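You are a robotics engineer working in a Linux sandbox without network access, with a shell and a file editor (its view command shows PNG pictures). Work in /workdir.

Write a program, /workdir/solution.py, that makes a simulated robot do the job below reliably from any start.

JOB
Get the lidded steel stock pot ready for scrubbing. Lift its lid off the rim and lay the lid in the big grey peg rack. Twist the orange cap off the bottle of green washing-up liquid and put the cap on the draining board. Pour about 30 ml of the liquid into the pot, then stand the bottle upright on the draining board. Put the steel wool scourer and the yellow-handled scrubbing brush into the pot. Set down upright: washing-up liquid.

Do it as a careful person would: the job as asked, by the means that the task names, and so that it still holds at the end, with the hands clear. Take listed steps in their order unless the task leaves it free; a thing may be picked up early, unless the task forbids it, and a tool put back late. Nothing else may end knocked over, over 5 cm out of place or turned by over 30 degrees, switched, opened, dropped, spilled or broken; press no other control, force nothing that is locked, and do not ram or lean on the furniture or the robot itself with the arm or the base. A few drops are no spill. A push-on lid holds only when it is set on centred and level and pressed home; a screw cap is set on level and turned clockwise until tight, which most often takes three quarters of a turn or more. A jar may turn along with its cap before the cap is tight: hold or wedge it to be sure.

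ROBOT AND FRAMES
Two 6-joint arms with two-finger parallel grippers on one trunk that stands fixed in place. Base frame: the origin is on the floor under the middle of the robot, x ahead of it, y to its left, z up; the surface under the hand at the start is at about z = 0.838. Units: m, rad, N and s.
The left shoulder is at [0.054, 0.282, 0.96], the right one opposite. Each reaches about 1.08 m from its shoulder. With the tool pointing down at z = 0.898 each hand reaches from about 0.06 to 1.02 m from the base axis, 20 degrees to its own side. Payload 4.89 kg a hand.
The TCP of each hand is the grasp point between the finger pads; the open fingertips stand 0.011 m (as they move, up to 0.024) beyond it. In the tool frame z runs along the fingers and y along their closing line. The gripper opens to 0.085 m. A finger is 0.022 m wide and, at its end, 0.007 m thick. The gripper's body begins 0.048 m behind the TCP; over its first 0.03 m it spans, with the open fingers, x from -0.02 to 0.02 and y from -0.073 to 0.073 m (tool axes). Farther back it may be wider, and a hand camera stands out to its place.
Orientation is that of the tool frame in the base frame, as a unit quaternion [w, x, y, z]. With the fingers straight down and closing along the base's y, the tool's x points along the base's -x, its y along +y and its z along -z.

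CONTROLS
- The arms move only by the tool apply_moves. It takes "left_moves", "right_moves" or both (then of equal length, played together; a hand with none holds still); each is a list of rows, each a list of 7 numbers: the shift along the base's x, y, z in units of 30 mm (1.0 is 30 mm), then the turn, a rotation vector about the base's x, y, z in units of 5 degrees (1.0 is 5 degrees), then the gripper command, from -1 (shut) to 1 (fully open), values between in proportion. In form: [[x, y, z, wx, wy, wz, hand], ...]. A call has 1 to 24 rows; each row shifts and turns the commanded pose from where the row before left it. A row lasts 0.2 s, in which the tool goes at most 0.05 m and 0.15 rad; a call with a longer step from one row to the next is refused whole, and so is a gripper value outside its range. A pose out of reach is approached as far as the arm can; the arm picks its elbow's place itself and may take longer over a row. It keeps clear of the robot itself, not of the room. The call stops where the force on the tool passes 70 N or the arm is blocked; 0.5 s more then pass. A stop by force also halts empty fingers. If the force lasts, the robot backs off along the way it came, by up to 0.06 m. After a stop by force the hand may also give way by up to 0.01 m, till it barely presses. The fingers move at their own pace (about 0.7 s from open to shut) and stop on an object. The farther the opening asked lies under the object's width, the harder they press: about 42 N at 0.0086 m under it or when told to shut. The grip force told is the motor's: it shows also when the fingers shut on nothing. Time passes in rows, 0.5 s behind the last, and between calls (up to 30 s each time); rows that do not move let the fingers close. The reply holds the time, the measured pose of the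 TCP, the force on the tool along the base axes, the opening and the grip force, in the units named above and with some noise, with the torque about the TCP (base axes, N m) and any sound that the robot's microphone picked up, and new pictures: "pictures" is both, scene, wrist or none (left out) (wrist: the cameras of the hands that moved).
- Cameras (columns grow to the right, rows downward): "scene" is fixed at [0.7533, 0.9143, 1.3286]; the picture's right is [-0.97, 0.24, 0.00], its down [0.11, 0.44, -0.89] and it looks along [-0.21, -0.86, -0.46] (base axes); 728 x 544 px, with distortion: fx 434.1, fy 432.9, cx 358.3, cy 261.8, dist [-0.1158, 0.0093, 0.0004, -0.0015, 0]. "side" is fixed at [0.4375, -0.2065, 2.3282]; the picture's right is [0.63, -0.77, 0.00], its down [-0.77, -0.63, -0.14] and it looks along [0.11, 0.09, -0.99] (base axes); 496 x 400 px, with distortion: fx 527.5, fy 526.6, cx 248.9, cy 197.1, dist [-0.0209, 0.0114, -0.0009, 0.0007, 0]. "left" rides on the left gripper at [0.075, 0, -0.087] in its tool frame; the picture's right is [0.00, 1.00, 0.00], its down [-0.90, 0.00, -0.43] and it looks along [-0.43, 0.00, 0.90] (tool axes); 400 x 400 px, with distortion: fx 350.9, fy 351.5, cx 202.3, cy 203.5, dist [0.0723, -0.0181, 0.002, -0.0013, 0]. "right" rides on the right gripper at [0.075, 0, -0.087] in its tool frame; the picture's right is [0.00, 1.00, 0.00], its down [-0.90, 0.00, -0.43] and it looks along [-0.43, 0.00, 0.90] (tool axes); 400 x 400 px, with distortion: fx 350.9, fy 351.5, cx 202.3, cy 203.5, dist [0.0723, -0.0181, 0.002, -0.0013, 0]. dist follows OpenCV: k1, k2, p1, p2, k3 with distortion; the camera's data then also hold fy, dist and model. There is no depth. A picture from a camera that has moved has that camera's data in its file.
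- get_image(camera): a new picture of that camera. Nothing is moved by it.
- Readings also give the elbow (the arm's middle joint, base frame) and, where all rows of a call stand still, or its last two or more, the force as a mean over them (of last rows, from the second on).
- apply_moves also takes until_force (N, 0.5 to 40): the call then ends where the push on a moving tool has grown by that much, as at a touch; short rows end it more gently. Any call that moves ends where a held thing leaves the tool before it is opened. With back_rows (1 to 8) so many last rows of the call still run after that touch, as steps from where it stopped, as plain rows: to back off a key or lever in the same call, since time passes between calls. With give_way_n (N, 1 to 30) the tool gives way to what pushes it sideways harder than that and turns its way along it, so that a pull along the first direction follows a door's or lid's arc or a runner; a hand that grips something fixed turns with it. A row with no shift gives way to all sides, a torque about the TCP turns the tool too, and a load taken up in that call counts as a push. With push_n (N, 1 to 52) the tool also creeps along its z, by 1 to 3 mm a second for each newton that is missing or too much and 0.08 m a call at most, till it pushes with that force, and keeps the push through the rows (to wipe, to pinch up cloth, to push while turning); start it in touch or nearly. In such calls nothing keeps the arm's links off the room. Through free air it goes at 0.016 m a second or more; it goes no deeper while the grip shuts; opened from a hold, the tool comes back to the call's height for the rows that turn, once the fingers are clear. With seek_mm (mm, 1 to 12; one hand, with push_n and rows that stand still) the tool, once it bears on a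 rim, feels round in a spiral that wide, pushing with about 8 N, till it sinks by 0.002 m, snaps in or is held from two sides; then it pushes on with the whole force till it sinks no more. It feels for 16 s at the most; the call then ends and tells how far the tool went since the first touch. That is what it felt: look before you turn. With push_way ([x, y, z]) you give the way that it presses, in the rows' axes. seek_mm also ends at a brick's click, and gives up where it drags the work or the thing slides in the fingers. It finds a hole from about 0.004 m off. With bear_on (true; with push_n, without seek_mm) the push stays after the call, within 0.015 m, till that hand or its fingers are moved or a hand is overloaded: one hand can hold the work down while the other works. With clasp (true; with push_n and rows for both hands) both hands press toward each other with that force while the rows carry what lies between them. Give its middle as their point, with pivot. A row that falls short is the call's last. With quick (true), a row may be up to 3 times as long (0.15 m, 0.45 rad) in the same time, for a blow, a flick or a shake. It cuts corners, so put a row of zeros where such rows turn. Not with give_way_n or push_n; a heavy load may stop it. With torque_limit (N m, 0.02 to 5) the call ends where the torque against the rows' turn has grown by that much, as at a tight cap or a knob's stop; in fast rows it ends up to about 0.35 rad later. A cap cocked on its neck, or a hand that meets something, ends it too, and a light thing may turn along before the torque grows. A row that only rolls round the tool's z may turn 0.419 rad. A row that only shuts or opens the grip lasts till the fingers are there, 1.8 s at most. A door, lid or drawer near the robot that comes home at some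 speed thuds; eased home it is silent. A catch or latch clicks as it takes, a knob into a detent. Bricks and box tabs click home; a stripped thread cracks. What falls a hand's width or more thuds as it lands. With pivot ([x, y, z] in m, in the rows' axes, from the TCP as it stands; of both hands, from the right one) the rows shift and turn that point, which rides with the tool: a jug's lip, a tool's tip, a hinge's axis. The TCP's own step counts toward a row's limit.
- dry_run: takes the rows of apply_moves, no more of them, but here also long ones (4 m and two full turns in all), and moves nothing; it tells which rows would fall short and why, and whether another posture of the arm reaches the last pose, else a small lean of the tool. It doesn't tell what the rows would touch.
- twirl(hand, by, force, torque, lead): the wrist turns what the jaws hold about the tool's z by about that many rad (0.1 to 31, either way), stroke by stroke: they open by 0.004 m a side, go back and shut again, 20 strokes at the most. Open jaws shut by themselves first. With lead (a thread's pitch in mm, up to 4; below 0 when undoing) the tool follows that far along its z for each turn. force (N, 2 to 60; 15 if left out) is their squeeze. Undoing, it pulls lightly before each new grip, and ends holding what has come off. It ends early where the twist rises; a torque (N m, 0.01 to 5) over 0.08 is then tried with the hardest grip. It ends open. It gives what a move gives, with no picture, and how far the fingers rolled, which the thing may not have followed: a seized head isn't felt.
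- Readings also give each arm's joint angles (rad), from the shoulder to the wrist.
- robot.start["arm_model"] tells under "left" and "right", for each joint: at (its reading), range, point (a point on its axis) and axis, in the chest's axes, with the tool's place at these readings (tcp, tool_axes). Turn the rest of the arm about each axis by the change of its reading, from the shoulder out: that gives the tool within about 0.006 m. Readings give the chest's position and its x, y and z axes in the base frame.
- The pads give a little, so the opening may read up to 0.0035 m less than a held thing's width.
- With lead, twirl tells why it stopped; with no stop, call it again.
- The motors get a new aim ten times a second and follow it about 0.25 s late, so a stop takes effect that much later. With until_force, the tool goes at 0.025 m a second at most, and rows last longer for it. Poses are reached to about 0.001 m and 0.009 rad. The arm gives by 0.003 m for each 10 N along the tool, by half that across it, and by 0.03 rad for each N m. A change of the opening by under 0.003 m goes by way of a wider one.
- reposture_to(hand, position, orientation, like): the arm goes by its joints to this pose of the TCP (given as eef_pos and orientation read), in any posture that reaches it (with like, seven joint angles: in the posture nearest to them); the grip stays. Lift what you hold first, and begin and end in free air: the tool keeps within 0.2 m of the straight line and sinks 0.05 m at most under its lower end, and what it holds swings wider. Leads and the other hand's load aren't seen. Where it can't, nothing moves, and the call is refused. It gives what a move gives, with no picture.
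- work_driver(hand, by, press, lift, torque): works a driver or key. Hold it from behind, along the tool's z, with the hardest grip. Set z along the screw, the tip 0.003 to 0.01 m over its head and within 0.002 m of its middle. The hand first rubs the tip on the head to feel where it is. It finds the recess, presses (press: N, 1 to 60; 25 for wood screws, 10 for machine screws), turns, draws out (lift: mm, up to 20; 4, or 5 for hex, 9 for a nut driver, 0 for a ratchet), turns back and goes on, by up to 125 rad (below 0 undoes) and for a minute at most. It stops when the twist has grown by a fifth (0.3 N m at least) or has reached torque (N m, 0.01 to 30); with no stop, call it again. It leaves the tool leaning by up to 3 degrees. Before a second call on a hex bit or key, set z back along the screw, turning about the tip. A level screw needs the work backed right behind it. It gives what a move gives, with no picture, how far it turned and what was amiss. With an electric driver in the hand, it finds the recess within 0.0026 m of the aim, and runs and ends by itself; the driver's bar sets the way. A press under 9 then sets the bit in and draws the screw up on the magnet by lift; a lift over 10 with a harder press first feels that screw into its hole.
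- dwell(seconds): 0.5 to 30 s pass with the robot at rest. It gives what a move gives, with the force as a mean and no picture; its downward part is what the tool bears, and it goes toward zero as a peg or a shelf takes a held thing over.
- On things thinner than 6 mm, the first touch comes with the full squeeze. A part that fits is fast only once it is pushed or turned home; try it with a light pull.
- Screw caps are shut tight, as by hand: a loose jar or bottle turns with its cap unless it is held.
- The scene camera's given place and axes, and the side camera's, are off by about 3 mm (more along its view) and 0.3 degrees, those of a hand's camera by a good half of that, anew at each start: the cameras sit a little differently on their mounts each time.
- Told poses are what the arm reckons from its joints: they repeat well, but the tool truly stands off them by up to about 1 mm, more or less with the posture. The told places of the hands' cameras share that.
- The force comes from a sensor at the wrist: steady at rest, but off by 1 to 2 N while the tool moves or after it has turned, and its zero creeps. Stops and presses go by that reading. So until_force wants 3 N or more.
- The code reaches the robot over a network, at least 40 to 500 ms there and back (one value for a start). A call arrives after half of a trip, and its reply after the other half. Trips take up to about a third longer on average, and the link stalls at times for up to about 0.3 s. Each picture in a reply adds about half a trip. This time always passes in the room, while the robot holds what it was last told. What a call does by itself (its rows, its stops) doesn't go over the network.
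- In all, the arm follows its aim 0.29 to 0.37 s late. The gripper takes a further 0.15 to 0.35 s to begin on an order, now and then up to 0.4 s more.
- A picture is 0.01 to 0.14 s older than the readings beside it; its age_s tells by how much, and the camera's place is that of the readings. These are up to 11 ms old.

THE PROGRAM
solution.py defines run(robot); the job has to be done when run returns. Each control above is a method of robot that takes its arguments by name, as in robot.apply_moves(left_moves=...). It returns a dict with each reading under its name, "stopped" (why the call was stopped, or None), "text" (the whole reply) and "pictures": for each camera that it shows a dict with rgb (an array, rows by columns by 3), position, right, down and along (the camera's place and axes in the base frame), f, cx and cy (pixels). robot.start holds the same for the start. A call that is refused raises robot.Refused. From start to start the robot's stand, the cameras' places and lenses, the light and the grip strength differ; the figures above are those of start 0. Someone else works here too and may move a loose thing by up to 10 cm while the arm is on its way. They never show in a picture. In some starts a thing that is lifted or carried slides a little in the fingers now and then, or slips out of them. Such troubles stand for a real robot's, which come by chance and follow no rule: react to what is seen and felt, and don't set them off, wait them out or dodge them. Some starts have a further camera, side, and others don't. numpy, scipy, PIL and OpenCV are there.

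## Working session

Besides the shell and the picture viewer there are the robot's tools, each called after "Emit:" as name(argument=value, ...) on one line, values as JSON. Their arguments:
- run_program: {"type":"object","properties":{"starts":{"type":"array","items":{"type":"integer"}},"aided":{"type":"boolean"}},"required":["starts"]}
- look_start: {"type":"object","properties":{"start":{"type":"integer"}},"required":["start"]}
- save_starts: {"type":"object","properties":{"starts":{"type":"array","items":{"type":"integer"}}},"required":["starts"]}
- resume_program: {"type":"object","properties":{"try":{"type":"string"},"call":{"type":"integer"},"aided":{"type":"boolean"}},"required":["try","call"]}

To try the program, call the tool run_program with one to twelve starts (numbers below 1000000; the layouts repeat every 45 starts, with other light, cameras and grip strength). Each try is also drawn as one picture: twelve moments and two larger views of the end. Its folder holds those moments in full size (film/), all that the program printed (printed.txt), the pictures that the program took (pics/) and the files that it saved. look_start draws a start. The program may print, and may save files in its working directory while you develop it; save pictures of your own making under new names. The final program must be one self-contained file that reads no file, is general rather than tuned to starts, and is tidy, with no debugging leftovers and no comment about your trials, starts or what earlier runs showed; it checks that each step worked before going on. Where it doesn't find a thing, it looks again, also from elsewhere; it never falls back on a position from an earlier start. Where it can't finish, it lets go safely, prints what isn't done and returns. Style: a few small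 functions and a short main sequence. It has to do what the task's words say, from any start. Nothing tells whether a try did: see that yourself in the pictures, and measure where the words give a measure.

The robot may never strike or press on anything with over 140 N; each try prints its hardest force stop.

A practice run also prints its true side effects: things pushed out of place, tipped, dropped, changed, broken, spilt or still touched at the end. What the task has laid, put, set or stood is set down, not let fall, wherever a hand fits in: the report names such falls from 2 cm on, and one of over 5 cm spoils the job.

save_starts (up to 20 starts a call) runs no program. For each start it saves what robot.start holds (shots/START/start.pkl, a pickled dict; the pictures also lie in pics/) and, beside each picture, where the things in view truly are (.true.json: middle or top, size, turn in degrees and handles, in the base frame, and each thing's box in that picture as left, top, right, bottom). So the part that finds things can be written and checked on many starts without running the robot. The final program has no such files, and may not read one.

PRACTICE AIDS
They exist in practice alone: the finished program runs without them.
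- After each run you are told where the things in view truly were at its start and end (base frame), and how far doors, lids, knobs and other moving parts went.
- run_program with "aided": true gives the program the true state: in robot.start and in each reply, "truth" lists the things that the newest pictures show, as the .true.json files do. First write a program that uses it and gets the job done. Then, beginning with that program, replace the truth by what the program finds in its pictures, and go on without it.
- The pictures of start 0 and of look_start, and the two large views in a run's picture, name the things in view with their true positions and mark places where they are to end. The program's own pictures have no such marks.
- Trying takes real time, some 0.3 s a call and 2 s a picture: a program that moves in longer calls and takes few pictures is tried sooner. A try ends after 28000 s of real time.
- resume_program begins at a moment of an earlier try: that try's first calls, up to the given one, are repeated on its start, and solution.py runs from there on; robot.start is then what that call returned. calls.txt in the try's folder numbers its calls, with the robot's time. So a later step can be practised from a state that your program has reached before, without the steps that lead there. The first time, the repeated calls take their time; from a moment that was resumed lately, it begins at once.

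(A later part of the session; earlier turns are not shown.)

```bash
cd /workdir/dev; cat p1_geometry.py p2_pictures.py p3_things.py
```

```text
"""Get the stock pot ready for scrubbing: lid off, a dose of liquid in, scourer and brush in."""
from collections import namedtuple
from contextlib import contextmanager

import cv2
import numpy as np
from scipy import ndimage, optimize
from scipy.spatial.transform import Rotation


# ---------------------------------------------------------------- geometry

class Pose(namedtuple("Pose", "at axes")):
    """A frame: its origin, and its axes as the columns of a matrix."""

    def __new__(cls, at=(0, 0, 0), axes=np.eye(3)):
        return super().__new__(cls, np.array(at, float), axes)

    def __matmul__(self, other):
        return Pose(self.place(other.at), self.axes @ other.axes)

    def __add__(self, shift):
        return Pose(self.at + shift, self.axes)

    def place(self, points):
        return np.asarray(points) @ self.axes.T + self.at

    def inverse(self):
        return Pose(-self.at @ self.axes, self.axes.T)

    def back(self, distance):
        return self + -distance * self.axes[:, 2]

    def at_height(self, z):
        return Pose([*self.at[:2], z], self.axes)

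    @property
    def yaw(self):
        return np.degrees(np.arctan2(self.axes[1, 0], self.axes[0, 0]))

    @property
    def tilt(self):
        return np.degrees(np.arccos(np.clip(self.axes[2, 2], -1, 1)))


def turn(axis, degrees):
    return Rotation.from_euler(axis, degrees, degrees=True).as_matrix()


def apart(a, b):
    """The level distance between two poses."""
    return np.linalg.norm(a.at[:2] - b.at[:2])


def oval(half_x, half_y, z=0.0, count=48):
    angles = np.linspace(0, 2 * np.pi, count, endpoint=False)
    return np.stack([half_x * np.cos(angles), half_y * np.sin(angles), np.full(count, z)], 1)


def hoop(radius, z=0.0):
    return oval(radius, radius, z)


def square(half, length):
    """Points on the middle stretch of each side of a square."""
    side = np.array([[half, t, 0] for t in np.linspace(-length / 2, length / 2, 24)])
    return np.vstack([side @ turn("z", degrees) for degrees in (0, 90, 180, 270)])


# ---------------------------------------------------------------- pictures

class View:
    """One picture with its camera; what the given finger boxes cover counts as unseen."""

    def __init__(self, camera, fingers=()):
        self.pose = Pose(camera["position"], np.array([camera[k] for k in ("right", "down", "along")]).T)
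        self.focal = np.array([camera["f"], camera.get("fy", camera["f"])])
        self.centre = np.array([camera["cx"], camera["cy"]])
        self.lens = np.array(camera.get("dist", np.zeros(5)), float)
        self.rgb = white_balanced(camera["rgb"])
        self.seen = ~self.silhouette(fingers)
        shade = np.log(blurred(self.rgb.mean(2), 0.8) + 0.06)
        corners = np.sqrt(np.abs(cv2.cornerMinEigenVal(shade, 7)))
        red, green, _ = cv2.split(np.log(blurred(self.rgb, 1.5) + 0.03))
        self.cues = {"shade": 6 * shade, "speckle": np.log(blurred(corners, 1) + 0.015), "green": 15 * (green - red)}

    def pixels(self, points):
        local = self.pose.inverse().place(points)
        x, y = np.moveaxis(np.clip(local[..., :2] / np.maximum(local[..., 2:], 1e-3), -1.5, 1.5), -1, 0)
        k1, k2, p1, p2, k3 = self.lens
        r2 = x * x + y * y
        gain = 1 + r2 * (k1 + r2 * (k2 + r2 * k3)) + 2 * p1 * y + 2 * p2 * x
        return np.stack([x * gain + p2 * r2, y * gain + p1 * r2], -1) * self.focal + self.centre

    def on_level(self, pixels, z):
        """Where the rays through these pixels meet the level z."""
        bent = (np.reshape(pixels, (-1, 1, 2)) - self.centre) / self.focal
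        flat = cv2.undistortPoints(bent, np.eye(3), self.lens)[:, 0]
        rays = np.c_[flat, np.ones(len(flat))] @ self.pose.axes.T
        return self.pose.at + rays * (z - self.pose.at[2]) / rays[:, 2:]

    def sample(self, cue, points):
        """A cue's values at these points in space; NaN where they are unseen."""
        where = np.moveaxis(self.pixels(points)[..., ::-1], -1, 0)
        return ndimage.map_coordinates(np.where(self.seen, self.cues[cue], np.nan), where, order=1, cval=np.nan)

    def silhouette(self, parts):
        """The pixels covered by convex parts, each given by its points."""
        canvas = np.zeros(self.rgb.shape[:2], np.uint8)
        for part in parts:
            hull = cv2.convexHull(np.round(self.pixels(part) * 16).astype(np.int32))
            cv2.fillConvexPoly(canvas, hull, 1, shift=4)
        return canvas > 0

    def coloured(self, colour):
        hue, saturation, value = cv2.split(cv2.cvtColor(blurred(self.rgb, 1), cv2.COLOR_RGB2HSV))
        off_hue = np.abs((hue - colour.hue + 180) % 360 - 180)
        return (off_hue < colour.spread) & (saturation > colour.saturation) & (value > colour.value) & self.seen


def blurred(image, sigma):
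    return cv2.GaussianBlur(image, (0, 0), sigma)


def white_balanced(rgb):
    """The picture scaled to 0..1 so that the steel and tiles in it come out grey."""
    rgb = np.asarray(rgb, np.float32) / 255
    high, low = rgb.max(2), rgb.min(2)
    pale = rgb[(low > 0.8 * high) & (high > 0.25) & (high < 0.95)]
    return rgb / np.median(pale / pale.mean(1, keepdims=True), axis=0) if len(pale) > 2000 else rgb


def refine(score, pose, steps):
    """The best-scoring pose near this one. Steps are x, y, z in m and turns in degrees; 0 holds one fixed."""
    moves = np.diag(steps)[np.flatnonzero(steps)]

    def moved(amounts):
        change = amounts @ moves
        return Pose(pose.at + change[:3], turn("xyz", change[3:]) @ pose.axes)

    simplex = np.vstack([np.zeros(len(moves)), np.eye(len(moves))])
    best = optimize.minimize(lambda amounts: -score(moved(amounts)), simplex[0], method="Nelder-Mead",
                             options={"initial_simplex": simplex, "xatol": 0.03, "fatol": 1e-3, "maxfev": 400})
    return moved(best.x), -best.fun


def pattern_match(view, pattern, pose, shifts=np.zeros((1, 3))):
    """How well, from -1 to 1, the view shows a pattern at the pose moved by each of the shifts."""
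    matches = []
    for cue, high, low in pattern:
        high, low = pose.place(high) + shifts[:, None], pose.place(low) + shifts[:, None]
        steps = view.sample(cue, high) - view.sample(cue, low)
        matches.append(np.nansum(np.tanh(steps), 1) / np.maximum(np.isfinite(steps).sum(1), 0.6 * steps.shape[1]))
    return np.mean(matches, 0)


def fit_pattern(view, pattern, guess, reach, steps):
    """Search around the guess, on its level, for a pattern. Returns its refined pose and its match."""
    xs, ys = (np.arange(-r, r + 1e-6, 0.005) for r in np.broadcast_to(reach, 2))
    shifts = np.array([[x, y, 0] for x in xs for y in ys])
    start = guess + shifts[pattern_match(view, pattern, guess, shifts).argmax()]
    return refine(lambda pose: pattern_match(view, pattern, pose)[0], start, steps)


def fit_shape(view, mask, parts, guesses, steps):
    """Move a shape until its silhouette covers the mask best. Returns its pose and the overlap."""
    def overlap(pose):
        shape = view.silhouette([pose.place(part) for part in parts]) & view.seen
        return np.count_nonzero(shape & mask) / np.count_nonzero(shape | mask)

    rough, _ = best_of(refine(overlap, guess, steps) for guess in sorted(guesses, key=overlap)[-6:])
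    return refine(overlap, rough, np.divide(steps, -2))


def best_of(fits):
    return max(fits, key=lambda fit: fit[1])


# ---------------------------------------------------------------- the things and how they look

Colour = namedtuple("Colour", "hue spread saturation value")


class Patterned(namedtuple("Patterned", "name pattern least steps turns", defaults=[[(0, 0, 0)]])):
    """A thing known by contrasts: each is a cue, points where it is high and points where it is low."""

    def find(self, view, near, reach):
        guesses = [near @ Pose(axes=turn("xyz", angles)) for angles in self.turns]
        pose, match = best_of(fit_pattern(view, self.pattern, guess, reach, self.steps) for guess in guesses)
        return pose if match > self.least else None


class Coloured(namedtuple("Coloured", "name colour parts least steps turns", defaults=[[(0, 0, 0)]])):
    """A thing known by its colour and by its shape, which is made of convex parts."""

    def find(self, view, near, reach):
        blobs = ndimage.label(view.coloured(self.colour))[0]
        areas = np.bincount(blobs[blobs > 0])
        offset = np.vstack(self.parts).mean(0)
        middle = near @ Pose(offset)
        for label in sorted(np.flatnonzero(areas > 100), key=lambda label: -areas[label]):
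            mask = blobs == label
            blob = Pose(view.on_level(np.argwhere(mask).mean(0)[::-1], middle.at[2])[0], near.axes)
            if apart(blob, middle) < reach:
                guesses = [blob @ Pose(axes=turn("xyz", angles)) @ Pose(-offset) for angles in self.turns]
                pose, overlap = fit_shape(view, mask, self.parts, [near, *guesses], self.steps)
                if overlap > self.least:
                    return pose
        return None


def bottle_flanks(low, high, margin):
    """Points just beside the bottle's outline as its narrow side shows it."""
    heights = np.linspace(low, high, 24)
    half = np.interp(heights, [0.153, 0.2], [0.028, 0.011]) + margin
    return np.vstack([np.c_[side * half, 0 * heights, heights] for side in (-1, 1)])


def brush_parts(handle):
    """The brush's back and loop handle, given the pose of the handle's middle; the nose points along x."""
    outline = [(-0.071, 0.018), (-0.063, 0.026), (0.056, 0.027), (0.079, 0.017), (0.0915, 0.004)]
    back = np.array([[x, side * y, z] for x, y in outline for side in (-1, 1) for z in (-0.048, -0.04)])
    bend = [(0.057, -0.04, 0), (0.055, -0.012, 15), (0.052, -0.003, 50), (0.042, 0, 90)]
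    rings = [oval(0.01, 0.012, 0, 10) @ turn("y", end * angle).T + [-end * x, 0, z]
             for end in (1, -1) for x, z, angle in bend[::end]]
    return [handle.place(part) for part in (back, *map(np.vstack, zip(rings, rings[1:])))]


POT_DEPTH = 0.186
BRUSH_HEIGHT = 0.075    # from the bristles' ends to the middle of the handle
CAP_HEIGHT = 0.231      # from the bottle's foot to the middle of its cap
MOUTH_HEIGHT = 0.241
ML_PER_METRE = 3570     # what the bottle holds per height of liquid

RACK = Patterned("rack", [("speckle", square(0.21, 0.4), square(0.275, 0.4)),
                          ("shade", square(0.243, 0.45), square(0.251, 0.45)),
                          ("shade", square(0.241, 0.45), square(0.233, 0.45))], 0.45, [0.003, 0.003, 0, 0, 0, 1])
KNOB = Patterned("lid's knob", [("speckle", hoop(0.016, -0.008), hoop(radius, -0.008)) for radius in (0.026, 0.06)],
                 0.55, [0.003, 0.003, 0, 0, 0, 0])
LID = Patterned("lid", [*KNOB.pattern,
                        ("speckle", hoop(0.016, -0.008), hoop(0.1, -0.045)),
                        ("shade", hoop(0.1205, -0.054), hoop(0.1245, -0.054)),
                        ("speckle", hoop(0.127, -0.054), hoop(0.112, -0.054))], 0.45, KNOB.steps)
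POT_RIM = Patterned("pot's rim", [("shade", hoop(0.12), hoop(0.124)),
                                  ("shade", hoop(0.117), hoop(0.13)),
                                  ("shade", hoop(0.1185), hoop(0.112))], 0.38, [0.003, 0.003, 0, 0, 0, 0])
POT = Patterned("open pot", [*POT_RIM.pattern, ("shade", hoop(0.109, -POT_DEPTH), hoop(0.115, -POT_DEPTH))],
                0.5, [0.003, 0.003, 0.005, 2, 2, 0], [(0, 0, 0), (3, 0, 0), (-3, 0, 0), (0, 3, 0), (0, -3, 0)])
BOTTLE = Patterned("bottle", [("green", bottle_flanks(0.125, 0.2, -0.0015), bottle_flanks(0.125, 0.2, 0.0015)),
                              ("green", bottle_flanks(0.125, 0.2, -0.005), bottle_flanks(0.125, 0.2, 0.005)),
                              ("green", bottle_flanks(0.03, 0.1, -0.012), bottle_flanks(0.03, 0.1, 0.005))],
                   0.5, [0.003, 0.005, 0, 0, 0, 0])
SCOURER = Patterned("scourer", [("speckle", oval(0.047, 0.025), oval(0.065, 0.042)),
                                ("speckle", oval(0.03, 0.015), oval(0.075, 0.052)),
                                ("shade", oval(0.068, 0.045), oval(0.044, 0.023))],
                    0.62, [0.003, 0.003, 0, 0, 0, 10], [(0, 0, yaw) for yaw in range(-90, 90, 30)])
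CAP = Coloured("cap", Colour(20, 14, 0.5, 0.2), [np.vstack([hoop(0.0165, -0.013), hoop(0.0165, 0.013)])],
               0.6, [0.002, 0.002, 0, 0, 0, 0])
BRUSH = Coloured("brush", Colour(50, 14, 0.35, 0.12), brush_parts(Pose([0, 0, BRUSH_HEIGHT])),
                 0.78, [0.004, 0.004, 0, 0, 0, 8], [(0, 0, yaw) for yaw in (-40, 0, 40)])
HELD_BRUSH = BRUSH._replace(parts=brush_parts(Pose()), steps=[0.004, 0.004, 0.004, 8, 8, 8], turns=[])
FALLEN_BRUSH = BRUSH._replace(name="fallen brush", parts=brush_parts(Pose([0, 0.03, 0.02], turn("x", -95))),
                              least=0.55, turns=[(0, 0, yaw) for yaw in range(0, 360, 30)])
ANY_BRUSH = BRUSH._replace(least=0.35)
```

```bash
cd /workdir/dev; cat p4_arm.py p5_job.py
```

```text
# ---------------------------------------------------------------- the arms

WIDE_OPEN = 0.085
CRUISE_Z = 1.13         # an empty hand passes over everything on the counter
CARRY_Z = 1.2           # and so does a load
DOWN = np.diag([-1.0, 1.0, -1.0])
PEERING = turn("y", 15) @ DOWN                      # the hand's camera looks down
SIDEWAYS = turn("x", -70) @ turn("z", -90) @ DOWN   # nearly level, from the sink toward the rack

Load = namedtuple("Load", "name width opening rest")


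class Trouble(Exception):
    """Something did not go as planned."""


class Arm:
    def __init__(self, robot, side, home):
        self.robot, self.side, self.home = robot, side, home
        self.reply, self.opening, self.load = robot.start, WIDE_OPEN, None

    def reading(self, name):
        return self.reply[f"{self.side}_{name}"]

    @property
    def pose(self):
        return Pose(self.reading("eef_pos"), Rotation.from_quat(np.roll(self.reading("orientation"), -1)).as_matrix())

    def holding(self):
        return self.load is not None and 0.6 < self.reading("finger_gap") / self.load.width < 1.2

    def look(self):
        gap = self.reading("finger_gap")
        tip = 0.026 - 0.15 * gap
        profile = [(-0.002, tip), (0.012, tip), (0.04, -0.03), (-0.008, -0.03)]
        fingers = [self.pose.place([[x, side * (gap / 2 + y), z] for x in (-0.013, 0.013) for y, z in profile])
                   for side in (-1, 1)]
        return View(self.robot.get_image(camera=self.side)["pictures"][self.side], fingers)

    def play(self, steps, **options):
        """Play steps of shift (m) and turn (degrees). Returns why the robot stopped early, or None."""
        units, grip = np.repeat([0.03, 5], 3), 2 * self.opening / WIDE_OPEN - 1
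        rows = [[*(step / units).tolist(), grip] for step in steps]
        for first in range(0, len(rows), 24):
            self.reply = self.robot.apply_moves(**{f"{self.side}_moves": rows[first:first + 24]}, **options)
            if self.reply["stopped"]:
                break
        if self.load and not self.holding():
            raise Trouble(f"the {self.load.name} is not in the fingers")
        return self.reply["stopped"]

    def steps_to(self, goal, pace):
        shift = goal.at - self.pose.at
        spin = Rotation.from_matrix(goal.axes @ self.pose.axes.T).as_rotvec(degrees=True)
        count = int(max(np.linalg.norm(shift) / pace, np.linalg.norm(spin) / 8)) + 1
        return [np.r_[shift, spin] / count] * count

    def expect(self, goal, slack):
        if np.linalg.norm(goal.at - self.pose.at) > slack:
            raise Trouble(f"the {self.side} hand fell short: {self.reply['stopped'] or 'out of reach'}")

    def move(self, *way, pace=0.04):
        for goal in way:
            self.play(self.steps_to(goal, pace))
            self.expect(goal, 0.02)

    def travel(self, goal, height=CRUISE_Z):
        """Move up, across and down again."""
        ends = [self.pose, goal] if apart(self.pose, goal) > 0.03 else []
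        self.move(*[end.at_height(height) for end in ends if end.at[2] < height], goal)

    def feel(self, goal, force=5):
        """Move slowly, up to the first touch. Returns whether there was one."""
        return bool(self.play(self.steps_to(goal, 0.004), until_force=force))

    def reach(self, goal, force=5):
        self.feel(goal, force)
        self.expect(goal, 0.008)

    def touch(self, goal, force=5):
        """Feel toward the goal and a little beyond, until the hand or its load bears on something there."""
        way = goal.at - self.pose.at
        if not self.feel(goal + way / np.linalg.norm(way) * 0.03, force):
            raise Trouble(f"the {self.side} hand felt nothing under it")
        self.expect(goal, 0.055)

    def open(self, opening):
        self.opening, self.load = opening, None
        self.play(np.zeros((2, 6)))

    def grasp(self, name, width, rest=None):
        """Shut on a thing. In trouble it goes to the rest pose, by default back where it was taken."""
        self.load, self.opening = Load(name, width, self.opening, rest or self.pose), 0
        self.play(np.zeros((3, 6)))

    def release(self, opening=None, back=0.1):
        self.open(opening or self.load.opening)
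        self.move(self.pose.back(back), pace=0.025)

    def put_down(self, goal, height):
        self.travel(goal + [0, 0, 0.06], height)
        self.touch(goal)

    def withdraw(self):
        """Set down what is still held, let go and move clear."""
        self.reply = self.robot.dwell(seconds=1)
        if self.holding() and np.linalg.norm(self.pose.at - self.load.rest.at) > 0.003:
            with tolerating(self.robot):
                self.put_down(self.load.rest, CARRY_Z)
        if self.load:
            self.open(self.load.opening)
        if self.pose.at[2] < CRUISE_Z:
            self.feel(self.pose.back(0.09), 15)
        self.travel(self.home)


@contextmanager
def tolerating(robot):
    try:
        yield
    except (Trouble, robot.Refused) as trouble:
        print(f"Trouble: {trouble}")


# ---------------------------------------------------------------- finding things

BOARD_Z = 0.84
RACK_RIM_Z = BOARD_Z + 0.102
PEGS_Z = BOARD_Z + 0.085
POT_RIM_Z = BOARD_Z - 0.094
KNOB_HEIGHT = 0.054

# Parts of the sink unit, and places to put things, measured from the middle of the rack.
SINK = (-0.02, 0.64)
FREE_BOARD = (0, 0.326)
LID_PLACE = (-0.024, 0.1035)
CAP_PLACE = (-0.14, 0.322)
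BRUSH_PLACE = (-0.212, 0.355)


class Job:
    """The arms, and what has been seen so far."""

    def __init__(self, robot):
        self.robot = robot
        self.left = Arm(robot, "left", Pose([0.5, 0.34, 1.22], turn("y", 10) @ DOWN))
        self.right = Arm(robot, "right", Pose([0.32, -0.33, 1.2], DOWN))
        self.rack = self.pot = self.bottle = self.first_level = None
        self.poured = 0.0

    def spot(self, place, z, axes=np.eye(3)):
        return Pose(self.rack.place([*place, 0]), axes).at_height(z)


def locate(arm, thing, near, reach, lookout):
    """Look for a thing from the lookout and, if need be, from around it."""
    for shift in ([0, 0, 0], [-0.08, 0, 0.02], [0.06, 0.05, 0.02], [-0.03, -0.05, 0.04]):
        arm.travel(lookout + shift)
        found = thing.find(arm.look(), near, reach)
        if found:
            return found
    raise Trouble(f"the {thing.name} is not to be seen")


def close_in(arm, thing, pose, hover):
    """Hover by a thing until it is seen where it is expected; it may have been moved meanwhile."""
    for _ in range(4):
        arm.move(hover(pose))
        pose, expected = thing.find(arm.look(), pose, 0.12), pose
        if pose is None:
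            break
        if apart(pose, expected) < 0.015:
            return pose
    raise Trouble(f"the {thing.name} is not where it was")


def above(height, axes):
    return lambda pose: Pose(pose.at + [0, 0, height], axes)


def find_pot(job):
    near = job.pot or job.spot(SINK, POT_RIM_Z)
    job.pot = locate(job.left, POT, near, 0.14, above(0.25, PEERING)(near))
    if apart(job.pot, near) > 0.03:
        job.pot = close_in(job.left, POT, job.pot, above(0.25, PEERING))


def confirm_pot(job):
    """With a full hand before the hand's camera, the fixed camera tells whether the pot has stayed."""
    rim = POT_RIM.find(View(job.robot.get_image(camera="scene")["pictures"]["scene"]), job.pot, 0.12)
    if rim and apart(rim, job.pot) > 0.025:
        raise Trouble("the pot has been moved")


def is_in_pot(job, thing, height):
    floor = job.pot.back(POT_DEPTH - height)
    return apart(locate(job.left, thing, floor, 0.08, above(0.25, PEERING)(job.pot)), floor) < 0.09


# ---------------------------------------------------------------- the rack and the lid

def find_rack(job):
    job.left.move(job.left.home)
    lookout = Pose([0.45, -0.12, 1.33], turn("y", 10) @ DOWN)
    job.rack = locate(job.right, RACK, Pose([0.62, -0.25, RACK_RIM_Z]), 0.2, lookout)
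    job.right.move(job.right.home)


def lay_lid(job):
    left, goal = job.left, job.spot(LID_PLACE, PEGS_Z + KNOB_HEIGHT + 0.006, DOWN)
    lid = locate(left, LID, job.spot(SINK, POT_RIM_Z + KNOB_HEIGHT), 0.16, left.home)
    lid = close_in(left, LID, lid, above(0.21, PEERING))
    knob = close_in(left, KNOB, lid, above(0.055, DOWN))
    left.touch(above(-0.02, DOWN)(knob))
    left.move(left.pose + [0, 0, 0.017])
    left.grasp("lid", 0.041)
    left.move(left.pose + [0, 0, 0.04], pace=0.015)
    left.move(left.pose.at_height(1.1), job.spot((-0.15, 0.45), CARRY_Z, DOWN),
              (goal + [-0.13, 0.02, 0]).at_height(CARRY_Z), goal + [-0.06, 0.005, 0.135], goal + [0, 0, 0.045])
    left.touch(goal)
    for _ in range(4):      # a lid that hangs askew levels out as it is pressed down
        height = left.pose.at[2]
        left.feel(left.pose + [0, 0, -0.03], 10)
        if left.pose.at[2] > height - 0.002:
            break
    left.release(back=0.05)
    left.move(goal + [-0.08, 0.01, 0.15])


def lid_is_in_rack(job):
    place = job.spot(LID_PLACE, PEGS_Z + KNOB_HEIGHT)
    return apart(locate(job.left, LID, place, 0.1, above(0.18, DOWN)(place + [-0.12, 0.01, 0])), place) < 0.05


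# ---------------------------------------------------------------- the bottle

DOSE_ML = 30
READY_TILT, POURING_TILT = 70, 98   # degrees: the liquid stays below the neck, and runs freely
FLOW_ML_PER_S = 35
TIPPING_S = 1.0                     # the part of a tip down and back in which nothing runs
BOTTLE_GRIP = Pose([0, 0.002, 0.082], SIDEWAYS)


def beside(bottle):
    return Pose(bottle.at + [0, 0.15, 0.145], SIDEWAYS)


def liquid_level(view, bottle):
    """The height in the bottle at which its near wall turns from dark to light."""
    heights = np.arange(0.03, 0.15, 0.0001)
    wall = bottle.place([[[x, 0.04, z] for x in np.linspace(-0.012, 0.012, 13)] for z in heights])
    rise = ndimage.gaussian_filter1d(np.median(view.sample("shade", wall), axis=1), 8, order=1)
    return heights[np.nan_to_num(rise).argmax()]


def inspect_bottle(job):
    """Find the bottle standing upright on the board, and read how much has left it."""
    near = job.bottle or job.spot(FREE_BOARD, BOARD_Z)
    job.bottle = close_in(job.left, BOTTLE, locate(job.left, BOTTLE, near, (0.2, 0.06), beside(near)), beside)
    level = liquid_level(job.left.look(), job.bottle)
    job.first_level = job.first_level or level
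    job.poured = (job.first_level - level) * ML_PER_METRE


def take_bottle(job):
    """Grip the bottle. It is to stand in the middle of the free board, where both hands have room."""
    inspect_bottle(job)
    job.left.move(job.bottle @ BOTTLE_GRIP + [0, 0.07, 0])
    job.left.reach(job.bottle @ BOTTLE_GRIP, 4)
    job.left.grasp("bottle", 0.054, job.spot(FREE_BOARD, BOARD_Z) @ BOTTLE_GRIP)


def lift_bottle(arm):
    gap = arm.reading("finger_gap")
    arm.move(arm.pose + [0, 0, 0.09], pace=0.015)
    if abs(arm.reading("finger_gap") - gap) > 0.0012:   # it is held at its waist
        raise Trouble("the bottle has slid in the fingers")


def stand_bottle(job):
    job.left.put_down(job.left.load.rest, job.left.pose.at[2])
    job.bottle = job.spot(FREE_BOARD, BOARD_Z)


def leave_bottle(job):
    job.left.release(back=0.08)
    job.left.move(beside(job.bottle))


def unscrew(arm, rest):
    """Twist the cap between the fingers off, and carry it over its place while the wrist unwinds."""
    wrist = arm.reading("joint angles")[-1]
    arm.reply = arm.robot.twirl(hand=arm.side, by=-20, force=30, torque=2.0, lead=-3)
    if "come off" not in arm.reply["text"]:
        raise Trouble("the cap did not come off")
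    arm.grasp("cap", 0.032, rest)
    arm.reach(arm.pose.back(0.045), 10)
    lifted, wound = arm.pose, np.degrees(arm.reading("joint angles")[-1] - wrist)
    across = rest.at_height(lifted.at[2]).at - lifted.at
    arm.move(*[lifted @ Pose(axes=turn("z", -part * wound)) + part * across for part in (1 / 3, 2 / 3, 1)])


def remove_cap(job):
    right, goal, hover = job.right, job.spot(CAP_PLACE, BOARD_Z + 0.022, DOWN), above(0.07, DOWN)
    take_bottle(job)
    if apart(job.left.pose, job.left.load.rest) > 0.03:
        lift_bottle(job.left)
        stand_bottle(job)
    cap = job.bottle + [0, 0, CAP_HEIGHT]
    right.open(0.05)
    cap = close_in(right, CAP, locate(right, CAP, cap, 0.05, hover(cap)), hover)
    right.reach(above(0.007, DOWN)(cap))
    unscrew(right, goal)
    right.put_down(goal, CRUISE_Z)
    right.release()
    leave_bottle(job)


def cap_is_on_board(job):
    place = job.spot(CAP_PLACE, BOARD_Z + 0.013)
    cap = locate(job.right, CAP, place, 0.2, above(0.11, DOWN)(place))
    job.right.travel(job.right.home)
    return abs(cap.at[1] - place.at[1]) < 0.06


def tip(arm, mouth, ml):
    """Tip the bottle about its mouth and back in one call, so that no delay can lengthen the pour."""
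    duration = TIPPING_S + ml / FLOW_ML_PER_S
    times = np.arange(-0.6, duration + 0.2, 0.2)
    tilts = np.clip(40 * np.minimum(times, duration - times), 0, POURING_TILT - READY_TILT)
    arm.play(np.outer(np.diff(tilts), [0, 0, 0, 0, 1, 0]), pivot=(mouth.at - arm.pose.at).tolist())


def pour(job):
    left = job.left
    find_pot(job)
    take_bottle(job)
    lift_bottle(left)
    confirm_pot(job)
    upright = Pose(job.pot.at, SIDEWAYS).at_height(left.pose.at[2])
    mouth = Pose(job.pot.at + [-0.03, 0, 0.24], turn("y", READY_TILT))
    left.move(upright, mouth.back(MOUTH_HEIGHT) @ BOTTLE_GRIP)
    tip(left, mouth, DOSE_ML - job.poured)
    left.move(upright)
    stand_bottle(job)
    leave_bottle(job)


def dose_is_poured(job):
    inspect_bottle(job)
    print(f"The bottle's level shows {job.poured:.0f} ml poured.")
    return job.poured > 0.83 * DOSE_ML


# ---------------------------------------------------------------- the scourer and the brush

SIDE_GRIP = Pose([0, 0, BRUSH_HEIGHT], turn("x", 60) @ DOWN).back(0.005)    # fits under the wall basket
TOP_GRIP = Pose([0, 0, BRUSH_HEIGHT - 0.002], DOWN)
ALONG_COUNTER = turn("z", -90)


def take_fallen_brush(arm, near, reach, lookout, rest):
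    """Grip a brush that lies on its side across its back and bristles. Returns the grip."""
    brush, side = locate(arm, FALLEN_BRUSH, near, reach, lookout), 1
    if brush.yaw > 0:
        brush, side = brush @ Pose(axes=turn("z", 180)), -1
    grip = Pose([0, -0.025 * side, 0.04], near.axes.T @ lookout.axes)
    arm.open(0.065)
    arm.reach((brush @ grip).back(0.08))
    arm.feel(brush @ grip)
    arm.grasp("brush", 0.038, rest @ grip)
    return grip


def take_brush(arm, grip, near, reach, lookout, rest):
    """Grip the brush by its handle, or otherwise if it does not stand on its bristles. Returns the grip."""
    arm.open(0.045)
    try:
        brush = locate(arm, BRUSH, near, reach, lookout)
    except Trouble:
        return take_fallen_brush(arm, near, reach, lookout, rest)
    for distance in (0.125, 0.055):
        brush = close_in(arm, BRUSH, brush, lambda pose: (pose @ grip).back(distance))
    arm.reach(brush @ grip, 4)
    arm.grasp("brush", 0.024, rest @ grip)
    return grip


def stand_brush(arm, place):
    """Set the brush on its bristles from the side grip, guiding it upright if it has rolled in the fingers."""
    goal, foot = place @ SIDE_GRIP, Pose([0, 0, -BRUSH_HEIGHT])
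    handle = arm.pose @ (foot @ SIDE_GRIP).inverse()
    handle = HELD_BRUSH.find(arm.look(), handle, 0.1) or handle
    footed = arm.pose + (place.at - (handle @ foot).at)
    arm.move(footed + [0, 0, 0.025])
    arm.touch(footed, 4)
    arm.open(0.034)
    arm.feel(goal)
    arm.open(0.045)
    arm.reach(goal.back(0.05))


def fetch_brush(job):
    """Only the right hand reaches the brush and only the left the pot, so the brush is set down between them."""
    right, place = job.right, job.spot(BRUSH_PLACE, BOARD_Z, ALONG_COUNTER)
    lookout = job.spot((-0.08, -0.06), 1.17, turn("y", -30) @ ALONG_COUNTER @ DOWN)
    grip = take_brush(right, SIDE_GRIP, job.spot((0, 0), PEGS_Z, ALONG_COUNTER), 0.3, lookout, place)
    goal, lifted = place @ grip, right.pose + [-0.07, 0, 0.045]
    right.move(right.pose + [-0.012, 0, 0.012], lifted, pace=0.012)
    right.move(lifted + [-0.03, 0, 0.07], goal.at_height(lifted.at[2] + 0.07), goal + [0, 0, 0.035], pace=0.03)
    if grip is SIDE_GRIP:
        stand_brush(right, place)
    else:
        right.touch(goal)
        right.release()


def brush_is_fetched(job):
    place = job.spot(BRUSH_PLACE, BOARD_Z, ALONG_COUNTER)
    brush = locate(job.right, ANY_BRUSH, place, 0.15, (place @ SIDE_GRIP).back(0.09) + [0, 0, 0.04])
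    job.right.travel(job.right.home)
    return apart(brush, place) < 0.1


def lower_into_pot(job, hand, opening):
    """Set the load down on the pot's floor; the hand's pose is given from the middle of that floor."""
    left, axis = job.left, job.pot.axes[:, 2]
    goal = job.pot.back(POT_DEPTH) @ hand
    confirm_pot(job)
    left.move(goal + 0.4 * axis, goal + (POT_DEPTH + 0.03) * axis)
    left.touch(goal)
    left.release(opening, back=0.04)
    left.move(left.pose + 0.22 * axis)


def find_scourer(job):
    """Look for the scourer on the draining board, and failing that in the sink."""
    board, sink = job.spot(FREE_BOARD, BOARD_Z + 0.017), job.spot(SINK, POT_RIM_Z - POT_DEPTH + 0.017)
    try:
        return locate(job.left, SCOURER, board, (0.24, 0.07), above(0.28, DOWN)(board + [0.03, 0.02, 0]))
    except Trouble:
        return locate(job.left, SCOURER, sink, 0.22, above(0.42, PEERING)(sink + [0.1, -0.08, 0]))


def scourer_grip(scourer):
    """From above, across its width, leaning so that the open fingers keep off the rack."""
    return Pose(scourer.at + [0, -0.002, 0.009], turn("x", -8) @ turn("z", (scourer.yaw + 90) % 180 - 90) @ DOWN)


def put_scourer(job):
    left = job.left
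    find_pot(job)
    scourer = find_scourer(job)
    left.travel(scourer_grip(scourer).back(0.24), 1.0)
    for distance in (0.11, 0.05):
        scourer = close_in(left, SCOURER, scourer, lambda pose: scourer_grip(pose).back(distance))
    left.reach(scourer_grip(scourer))
    left.grasp("scourer", 0.064)
    lifted = left.pose.back(0.12).at_height(BOARD_Z + 0.15)
    left.move(lifted, lifted + [0, 0.1, 0], pace=0.025)
    lower_into_pot(job, Pose([0.012, -0.042, 0.026], turn("x", -12) @ turn("y", 5) @ DOWN), 0.076)


def put_brush(job):
    left, place = job.left, job.spot(BRUSH_PLACE, BOARD_Z, ALONG_COUNTER)
    find_pot(job)
    grip = take_brush(left, TOP_GRIP, place, 0.15, (place @ TOP_GRIP).back(0.125), place)
    left.move(left.pose.back(0.12), pace=0.02)
    lower_into_pot(job, Pose([0, 0.032, 0.005], turn("y", 5)) @ grip, left.reading("finger_gap") + 0.02)


# ---------------------------------------------------------------- the job

STEPS = [
    ("find the rack", find_rack, lambda job: job.rack is not None),
    ("lay the lid in the rack", lay_lid, lid_is_in_rack),
    ("twist the cap off and put it on the draining board", remove_cap, cap_is_on_board),
    ("pour the liquid and stand the bottle on the draining board", pour, dose_is_poured),
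    ("bring the brush within reach", fetch_brush, brush_is_fetched),
    ("put the scourer into the pot", put_scourer, lambda job: is_in_pot(job, SCOURER, 0.017)),
    ("put the brush into the pot", put_brush, lambda job: is_in_pot(job, ANY_BRUSH, 0)),
]


def attempt(job, action):
    """The action's result; in trouble, None, after both hands have let go and moved clear."""
    with tolerating(job.robot):
        return action(job)
    for arm in (job.right, job.left):
        with tolerating(job.robot):
            arm.withdraw()
    return None


def achieve(job, step, is_done):
    """Try a step a few times, until it is seen to have worked."""
    for _ in range(4):
        attempt(job, step)
        if attempt(job, is_done):
            return True
    return False


def run(robot):
    job = Job(robot)
    for index, (_, step, is_done) in enumerate(STEPS):
        if not achieve(job, step, is_done):
            print("Not done:", "; ".join(name for name, _, _ in STEPS[index:]))
            return
    print("The pot is ready for scrubbing.")
```

```bash
cd /workdir/dev; for f in wrap.py dry.py pos.py plan.py drop.py lg ed.py off.py; do echo "#### $f"; cat $f; done
```

```text
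#### wrap.py


# ================= dev wrapper
import time, traceback
np.set_printoptions(precision=4,suppress=True,linewidth=200)
_log=open('log.txt','w',buffering=1);_W={};_S={'n':0,'clock':0,'t0':time.time()}
def log(*a): print(f"[{_S['n']} {_S['clock']:.1f}]",*a,file=_log)
def _truth(r):
    for t in r.get('truth',[]):
        if not all(k in t for k in('centre','yaw','tilt')): continue
        o=_W.get(t['name'])
        if not o or np.linalg.norm(np.subtract(o['centre'],t['centre']))>.0025 or abs(o['yaw']-t['yaw'])>1.5 or abs(o['tilt']-t['tilt'])>1.5:
            log('  TRUE',t['name'],t['centre'],t['yaw'],t['tilt']);_W[t['name']]=t
class _Proxy:
    def __init__(s,r): s.r=r;s.start=r.start;s.Refused=r.Refused;_truth(r.start)
    def __getattr__(s,k):
        def call(**kw):
            r=getattr(s.r,k)(**kw);_S['n']+=1;_S['clock']=r.get('clock') or _S['clock'];_truth(r)
            if k!='get_image':
                h='right' if 'right_moves' in kw or kw.get('hand')=='right' else 'left'
                extra=[x for x in r['text'].split('\n') if not x.startswith(('left','right','chest','clock','stopped','hardest','stops so'))]
                log('mv' if k=='apply_moves' else k,h[0],r[h+'_eef_pos'],'F',r[h+'_wrist_force'],'gap',r[h+'_finger_gap'],('STOP '+r['stopped'][:150]) if r['stopped'] else '',('NOTE '+' | '.join(extra)[:300]) if extra else '')
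            return r
        return call
_best=[]
def _wrapfit(f):
    def g(*a,**k):
        r=f(*a,**k);_best.append(r);return r
    return g
fit_pattern,fit_shape=_wrapfit(fit_pattern),_wrapfit(fit_shape)
def _wrapfind(f):
    def g(self,view,near,reach):
        _best.clear();t=time.process_time();r=f(self,view,near,reach)
        p,m=max(_best,key=lambda x:x[1]) if _best else (near,-1)
        log('FIND',self.name,'ok' if r else 'MISS',f'{m:.2f}',p.at,f'yaw {p.yaw:.1f} tilt {p.tilt:.1f} cpu {time.process_time()-t:.1f}');return r
    return g
Patterned.find,Coloured.find=_wrapfind(Patterned.find),_wrapfind(Coloured.find)
_ll=liquid_level
def liquid_level(v,b):
    r=_ll(v,b);log('LEVEL',round(r,4));return r
_ti=Trouble.__init__
def _tinit(s,m): _ti(s,m);log('TROUBLE',m)
Trouble.__init__=_tinit
_ach=achieve
def achieve(job,step,done):
    log('=====',step.__name__,'real',round(time.time()-_S['t0']));return _ach(job,step,done)
_run=run
def run(robot):
    try: _run(_Proxy(robot))
    finally: log('===== end real',round(time.time()-_S['t0']))
#### dry.py
READY_TILT=20
def tip(arm,mouth,ml): _S['dry']=30
_ll2=liquid_level
def liquid_level(v,b): return _ll2(v,b)-_S.get('dry',0)/ML_PER_METRE
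_mv=Arm.move
def _move(self,*way,**k):
    if self.load and self.load.name=='bottle' and len(way)==2 and not _S.get('dry'): way=way[:1]
    return _mv(self,*way,**k)
Arm.move=_move
#### pos.py
_POS=[[0.4939, 0.2653, 1.2234], [0.4054, 0.2456, 1.2706], [0.3469, 0.1747, 1.2846], [0.4474, 0.1568, 1.2341], [0.3929, 0.2659, 1.2777], [0.4721, 0.302, 1.2183], [0.4191, 0.2231, 1.2538], [0.3827, 0.28, 1.3032], [0.3477, 0.1728, 1.3003], [0.4984, 0.2563, 1.2221], [0.447, 0.3381, 1.2731], [0.3465, 0.1745, 1.3134], [0.511, 0.2302, 1.2152], [0.4715, 0.3034, 1.2129], [0.4837, 0.2833, 1.2191], [0.354, 0.1596, 1.3214], [0.3812, 0.2817, 1.3038], [0.3534, 0.16, 1.2899], [0.3667, 0.127, 1.2587], [0.4068, 0.2442, 1.2809]]
#### plan.py
_PLAN={3:[('lid','l',1,1),('brush','r',2,.6)],8:[('brush','r',2,1),('scourer','l',1,.4)],9:[('bottle','l',2,.5),('brush','l',1,.5)],13:[('brush','r',3,.5),('scourer','l',2,1)],11:[('cap','r',5,.8),('brush','r',5,.8)]}
_SKIP={3:(2,3),8:(2,3),13:(2,3),11:(3,)}
#### drop.py
import pickle
_N=None
def _which(robot):
    for i in range(20):
        if np.allclose(_POS[i],robot.start['left_eef_pos'],atol=2e-3): return i
_play=Arm.play;_cnt={}
def _play2(self,steps,**k):
    if self.load:
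        key=(self.load.name,self.side[0]);n=_cnt[key]=_cnt.get(key,-1)+1
        for nm,sd,at,frac in _PLAN.get(_N,()):
            if key==(nm,sd) and n==at:
                j=int(len(steps)*frac);log('INJECT DROP',key)
                if j: _play(self,steps[:j],**k)
                load=self.load;self.open(min(.085,self.reading('finger_gap')+.012));self.load,self.opening=load,0
                return _play(self,np.zeros((3,6)))
    return _play(self,steps,**k)
Arm.play=_play2
_run2=run
def run(robot):
    global _N
    _N=_which(robot);log('START',_N,_PLAN.get(_N))
    STEPS[:]=[s for i,s in enumerate(STEPS) if i not in _SKIP.get(_N,())]
    _run2(robot)
#### lg
#!/bin/bash
# lg run from to
sed -n "/== $2/,/== $3/p" /workdir/runs/$1/log.txt | grep -v 'TRUE.*\(dish\|tap\|soap\|swing\|lamp\|sponge\|basket\|cutlery\)' | sed 's/stopped in row//; s/the force on the tool changed by as much as was asked.*/TOUCH/; s/; the commanded.*measured one//; s/ cpu .*//' | cut -c1-220
#### ed.py
def edit(path,*pairs):
    s=open(path).read()
    for a,b in pairs:
        assert s.count(a)==1,(s.count(a),a)
        s=s.replace(a,b)
    open(path,'w').write(s)
#### off.py
from common import *
import time,itertools
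exec(open('/workdir/dev/p1_geometry.py').read()+open('/workdir/dev/p2_pictures.py').read()+open('/workdir/dev/p3_things.py').read())
Colour=namedtuple('Colour','hue spread saturation value')
CAM=Pose([.075,0,-.087],np.array([[0,1,0],[-.902,0,-.432],[-.432,0,.902]]).T)
def fingers(tool,gap):
    return [tool.place([[x,s*(gap/2+y),z] for x in(-.013,.013) for y,z in ((-.002,.026-gap*.15),(.012,.026-gap*.15),(.04,-.03),(-.008,-.03))]) for s in(-1,1)]
def mk(c,gap=.085,hand=True):
    v=View(c)
    if hand and c['rgb'].shape[0]==400==c['rgb'].shape[1]:
        t=v.pose@CAM.inverse();v=View(c,fingers(t,gap));v.tool=t
    v.name=c.get('name','');return v
def draw(v,edges=(),masks=(),t=''):
    im=(np.clip(v.rgb,0,1)*255).astype(np.uint8);im[~v.seen]=im[~v.seen]//2+np.array([0,0,60],np.uint8)
    for m,col in zip(masks,[(255,0,255),(0,255,255),(255,0,0)]):
        cs,_=cv2.findContours(m.astype(np.uint8),cv2.RETR_LIST,cv2.CHAIN_APPROX_NONE);cv2.drawContours(im,cs,-1,col,1)
    for e in edges:
        for u in v.pixels(e): cv2.circle(im,tuple(int(x) for x in np.round(u)),1,(255,0,0),-1)
    return label(im,t or v.name)
DY=[0,.1,.05]
def P(run,n): return pic(glob.glob(f'/workdir/runs/{run}/pics/{n}*.png')[0])
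def Q(s,n,run='010',ref=1):
    """picture of start s that corresponds (by order) to picture n of the reference start"""
    f=lambda k:[p for p in sorted(glob.glob(f'/workdir/runs/{run}_start{k}/pics/*.png')) if '/000_' not in p]
    i=[os.path.basename(p)[:3] for p in f(ref)].index(n);c=pic(f(s)[i]);c['name']=f'{s}/{n}';return c
```

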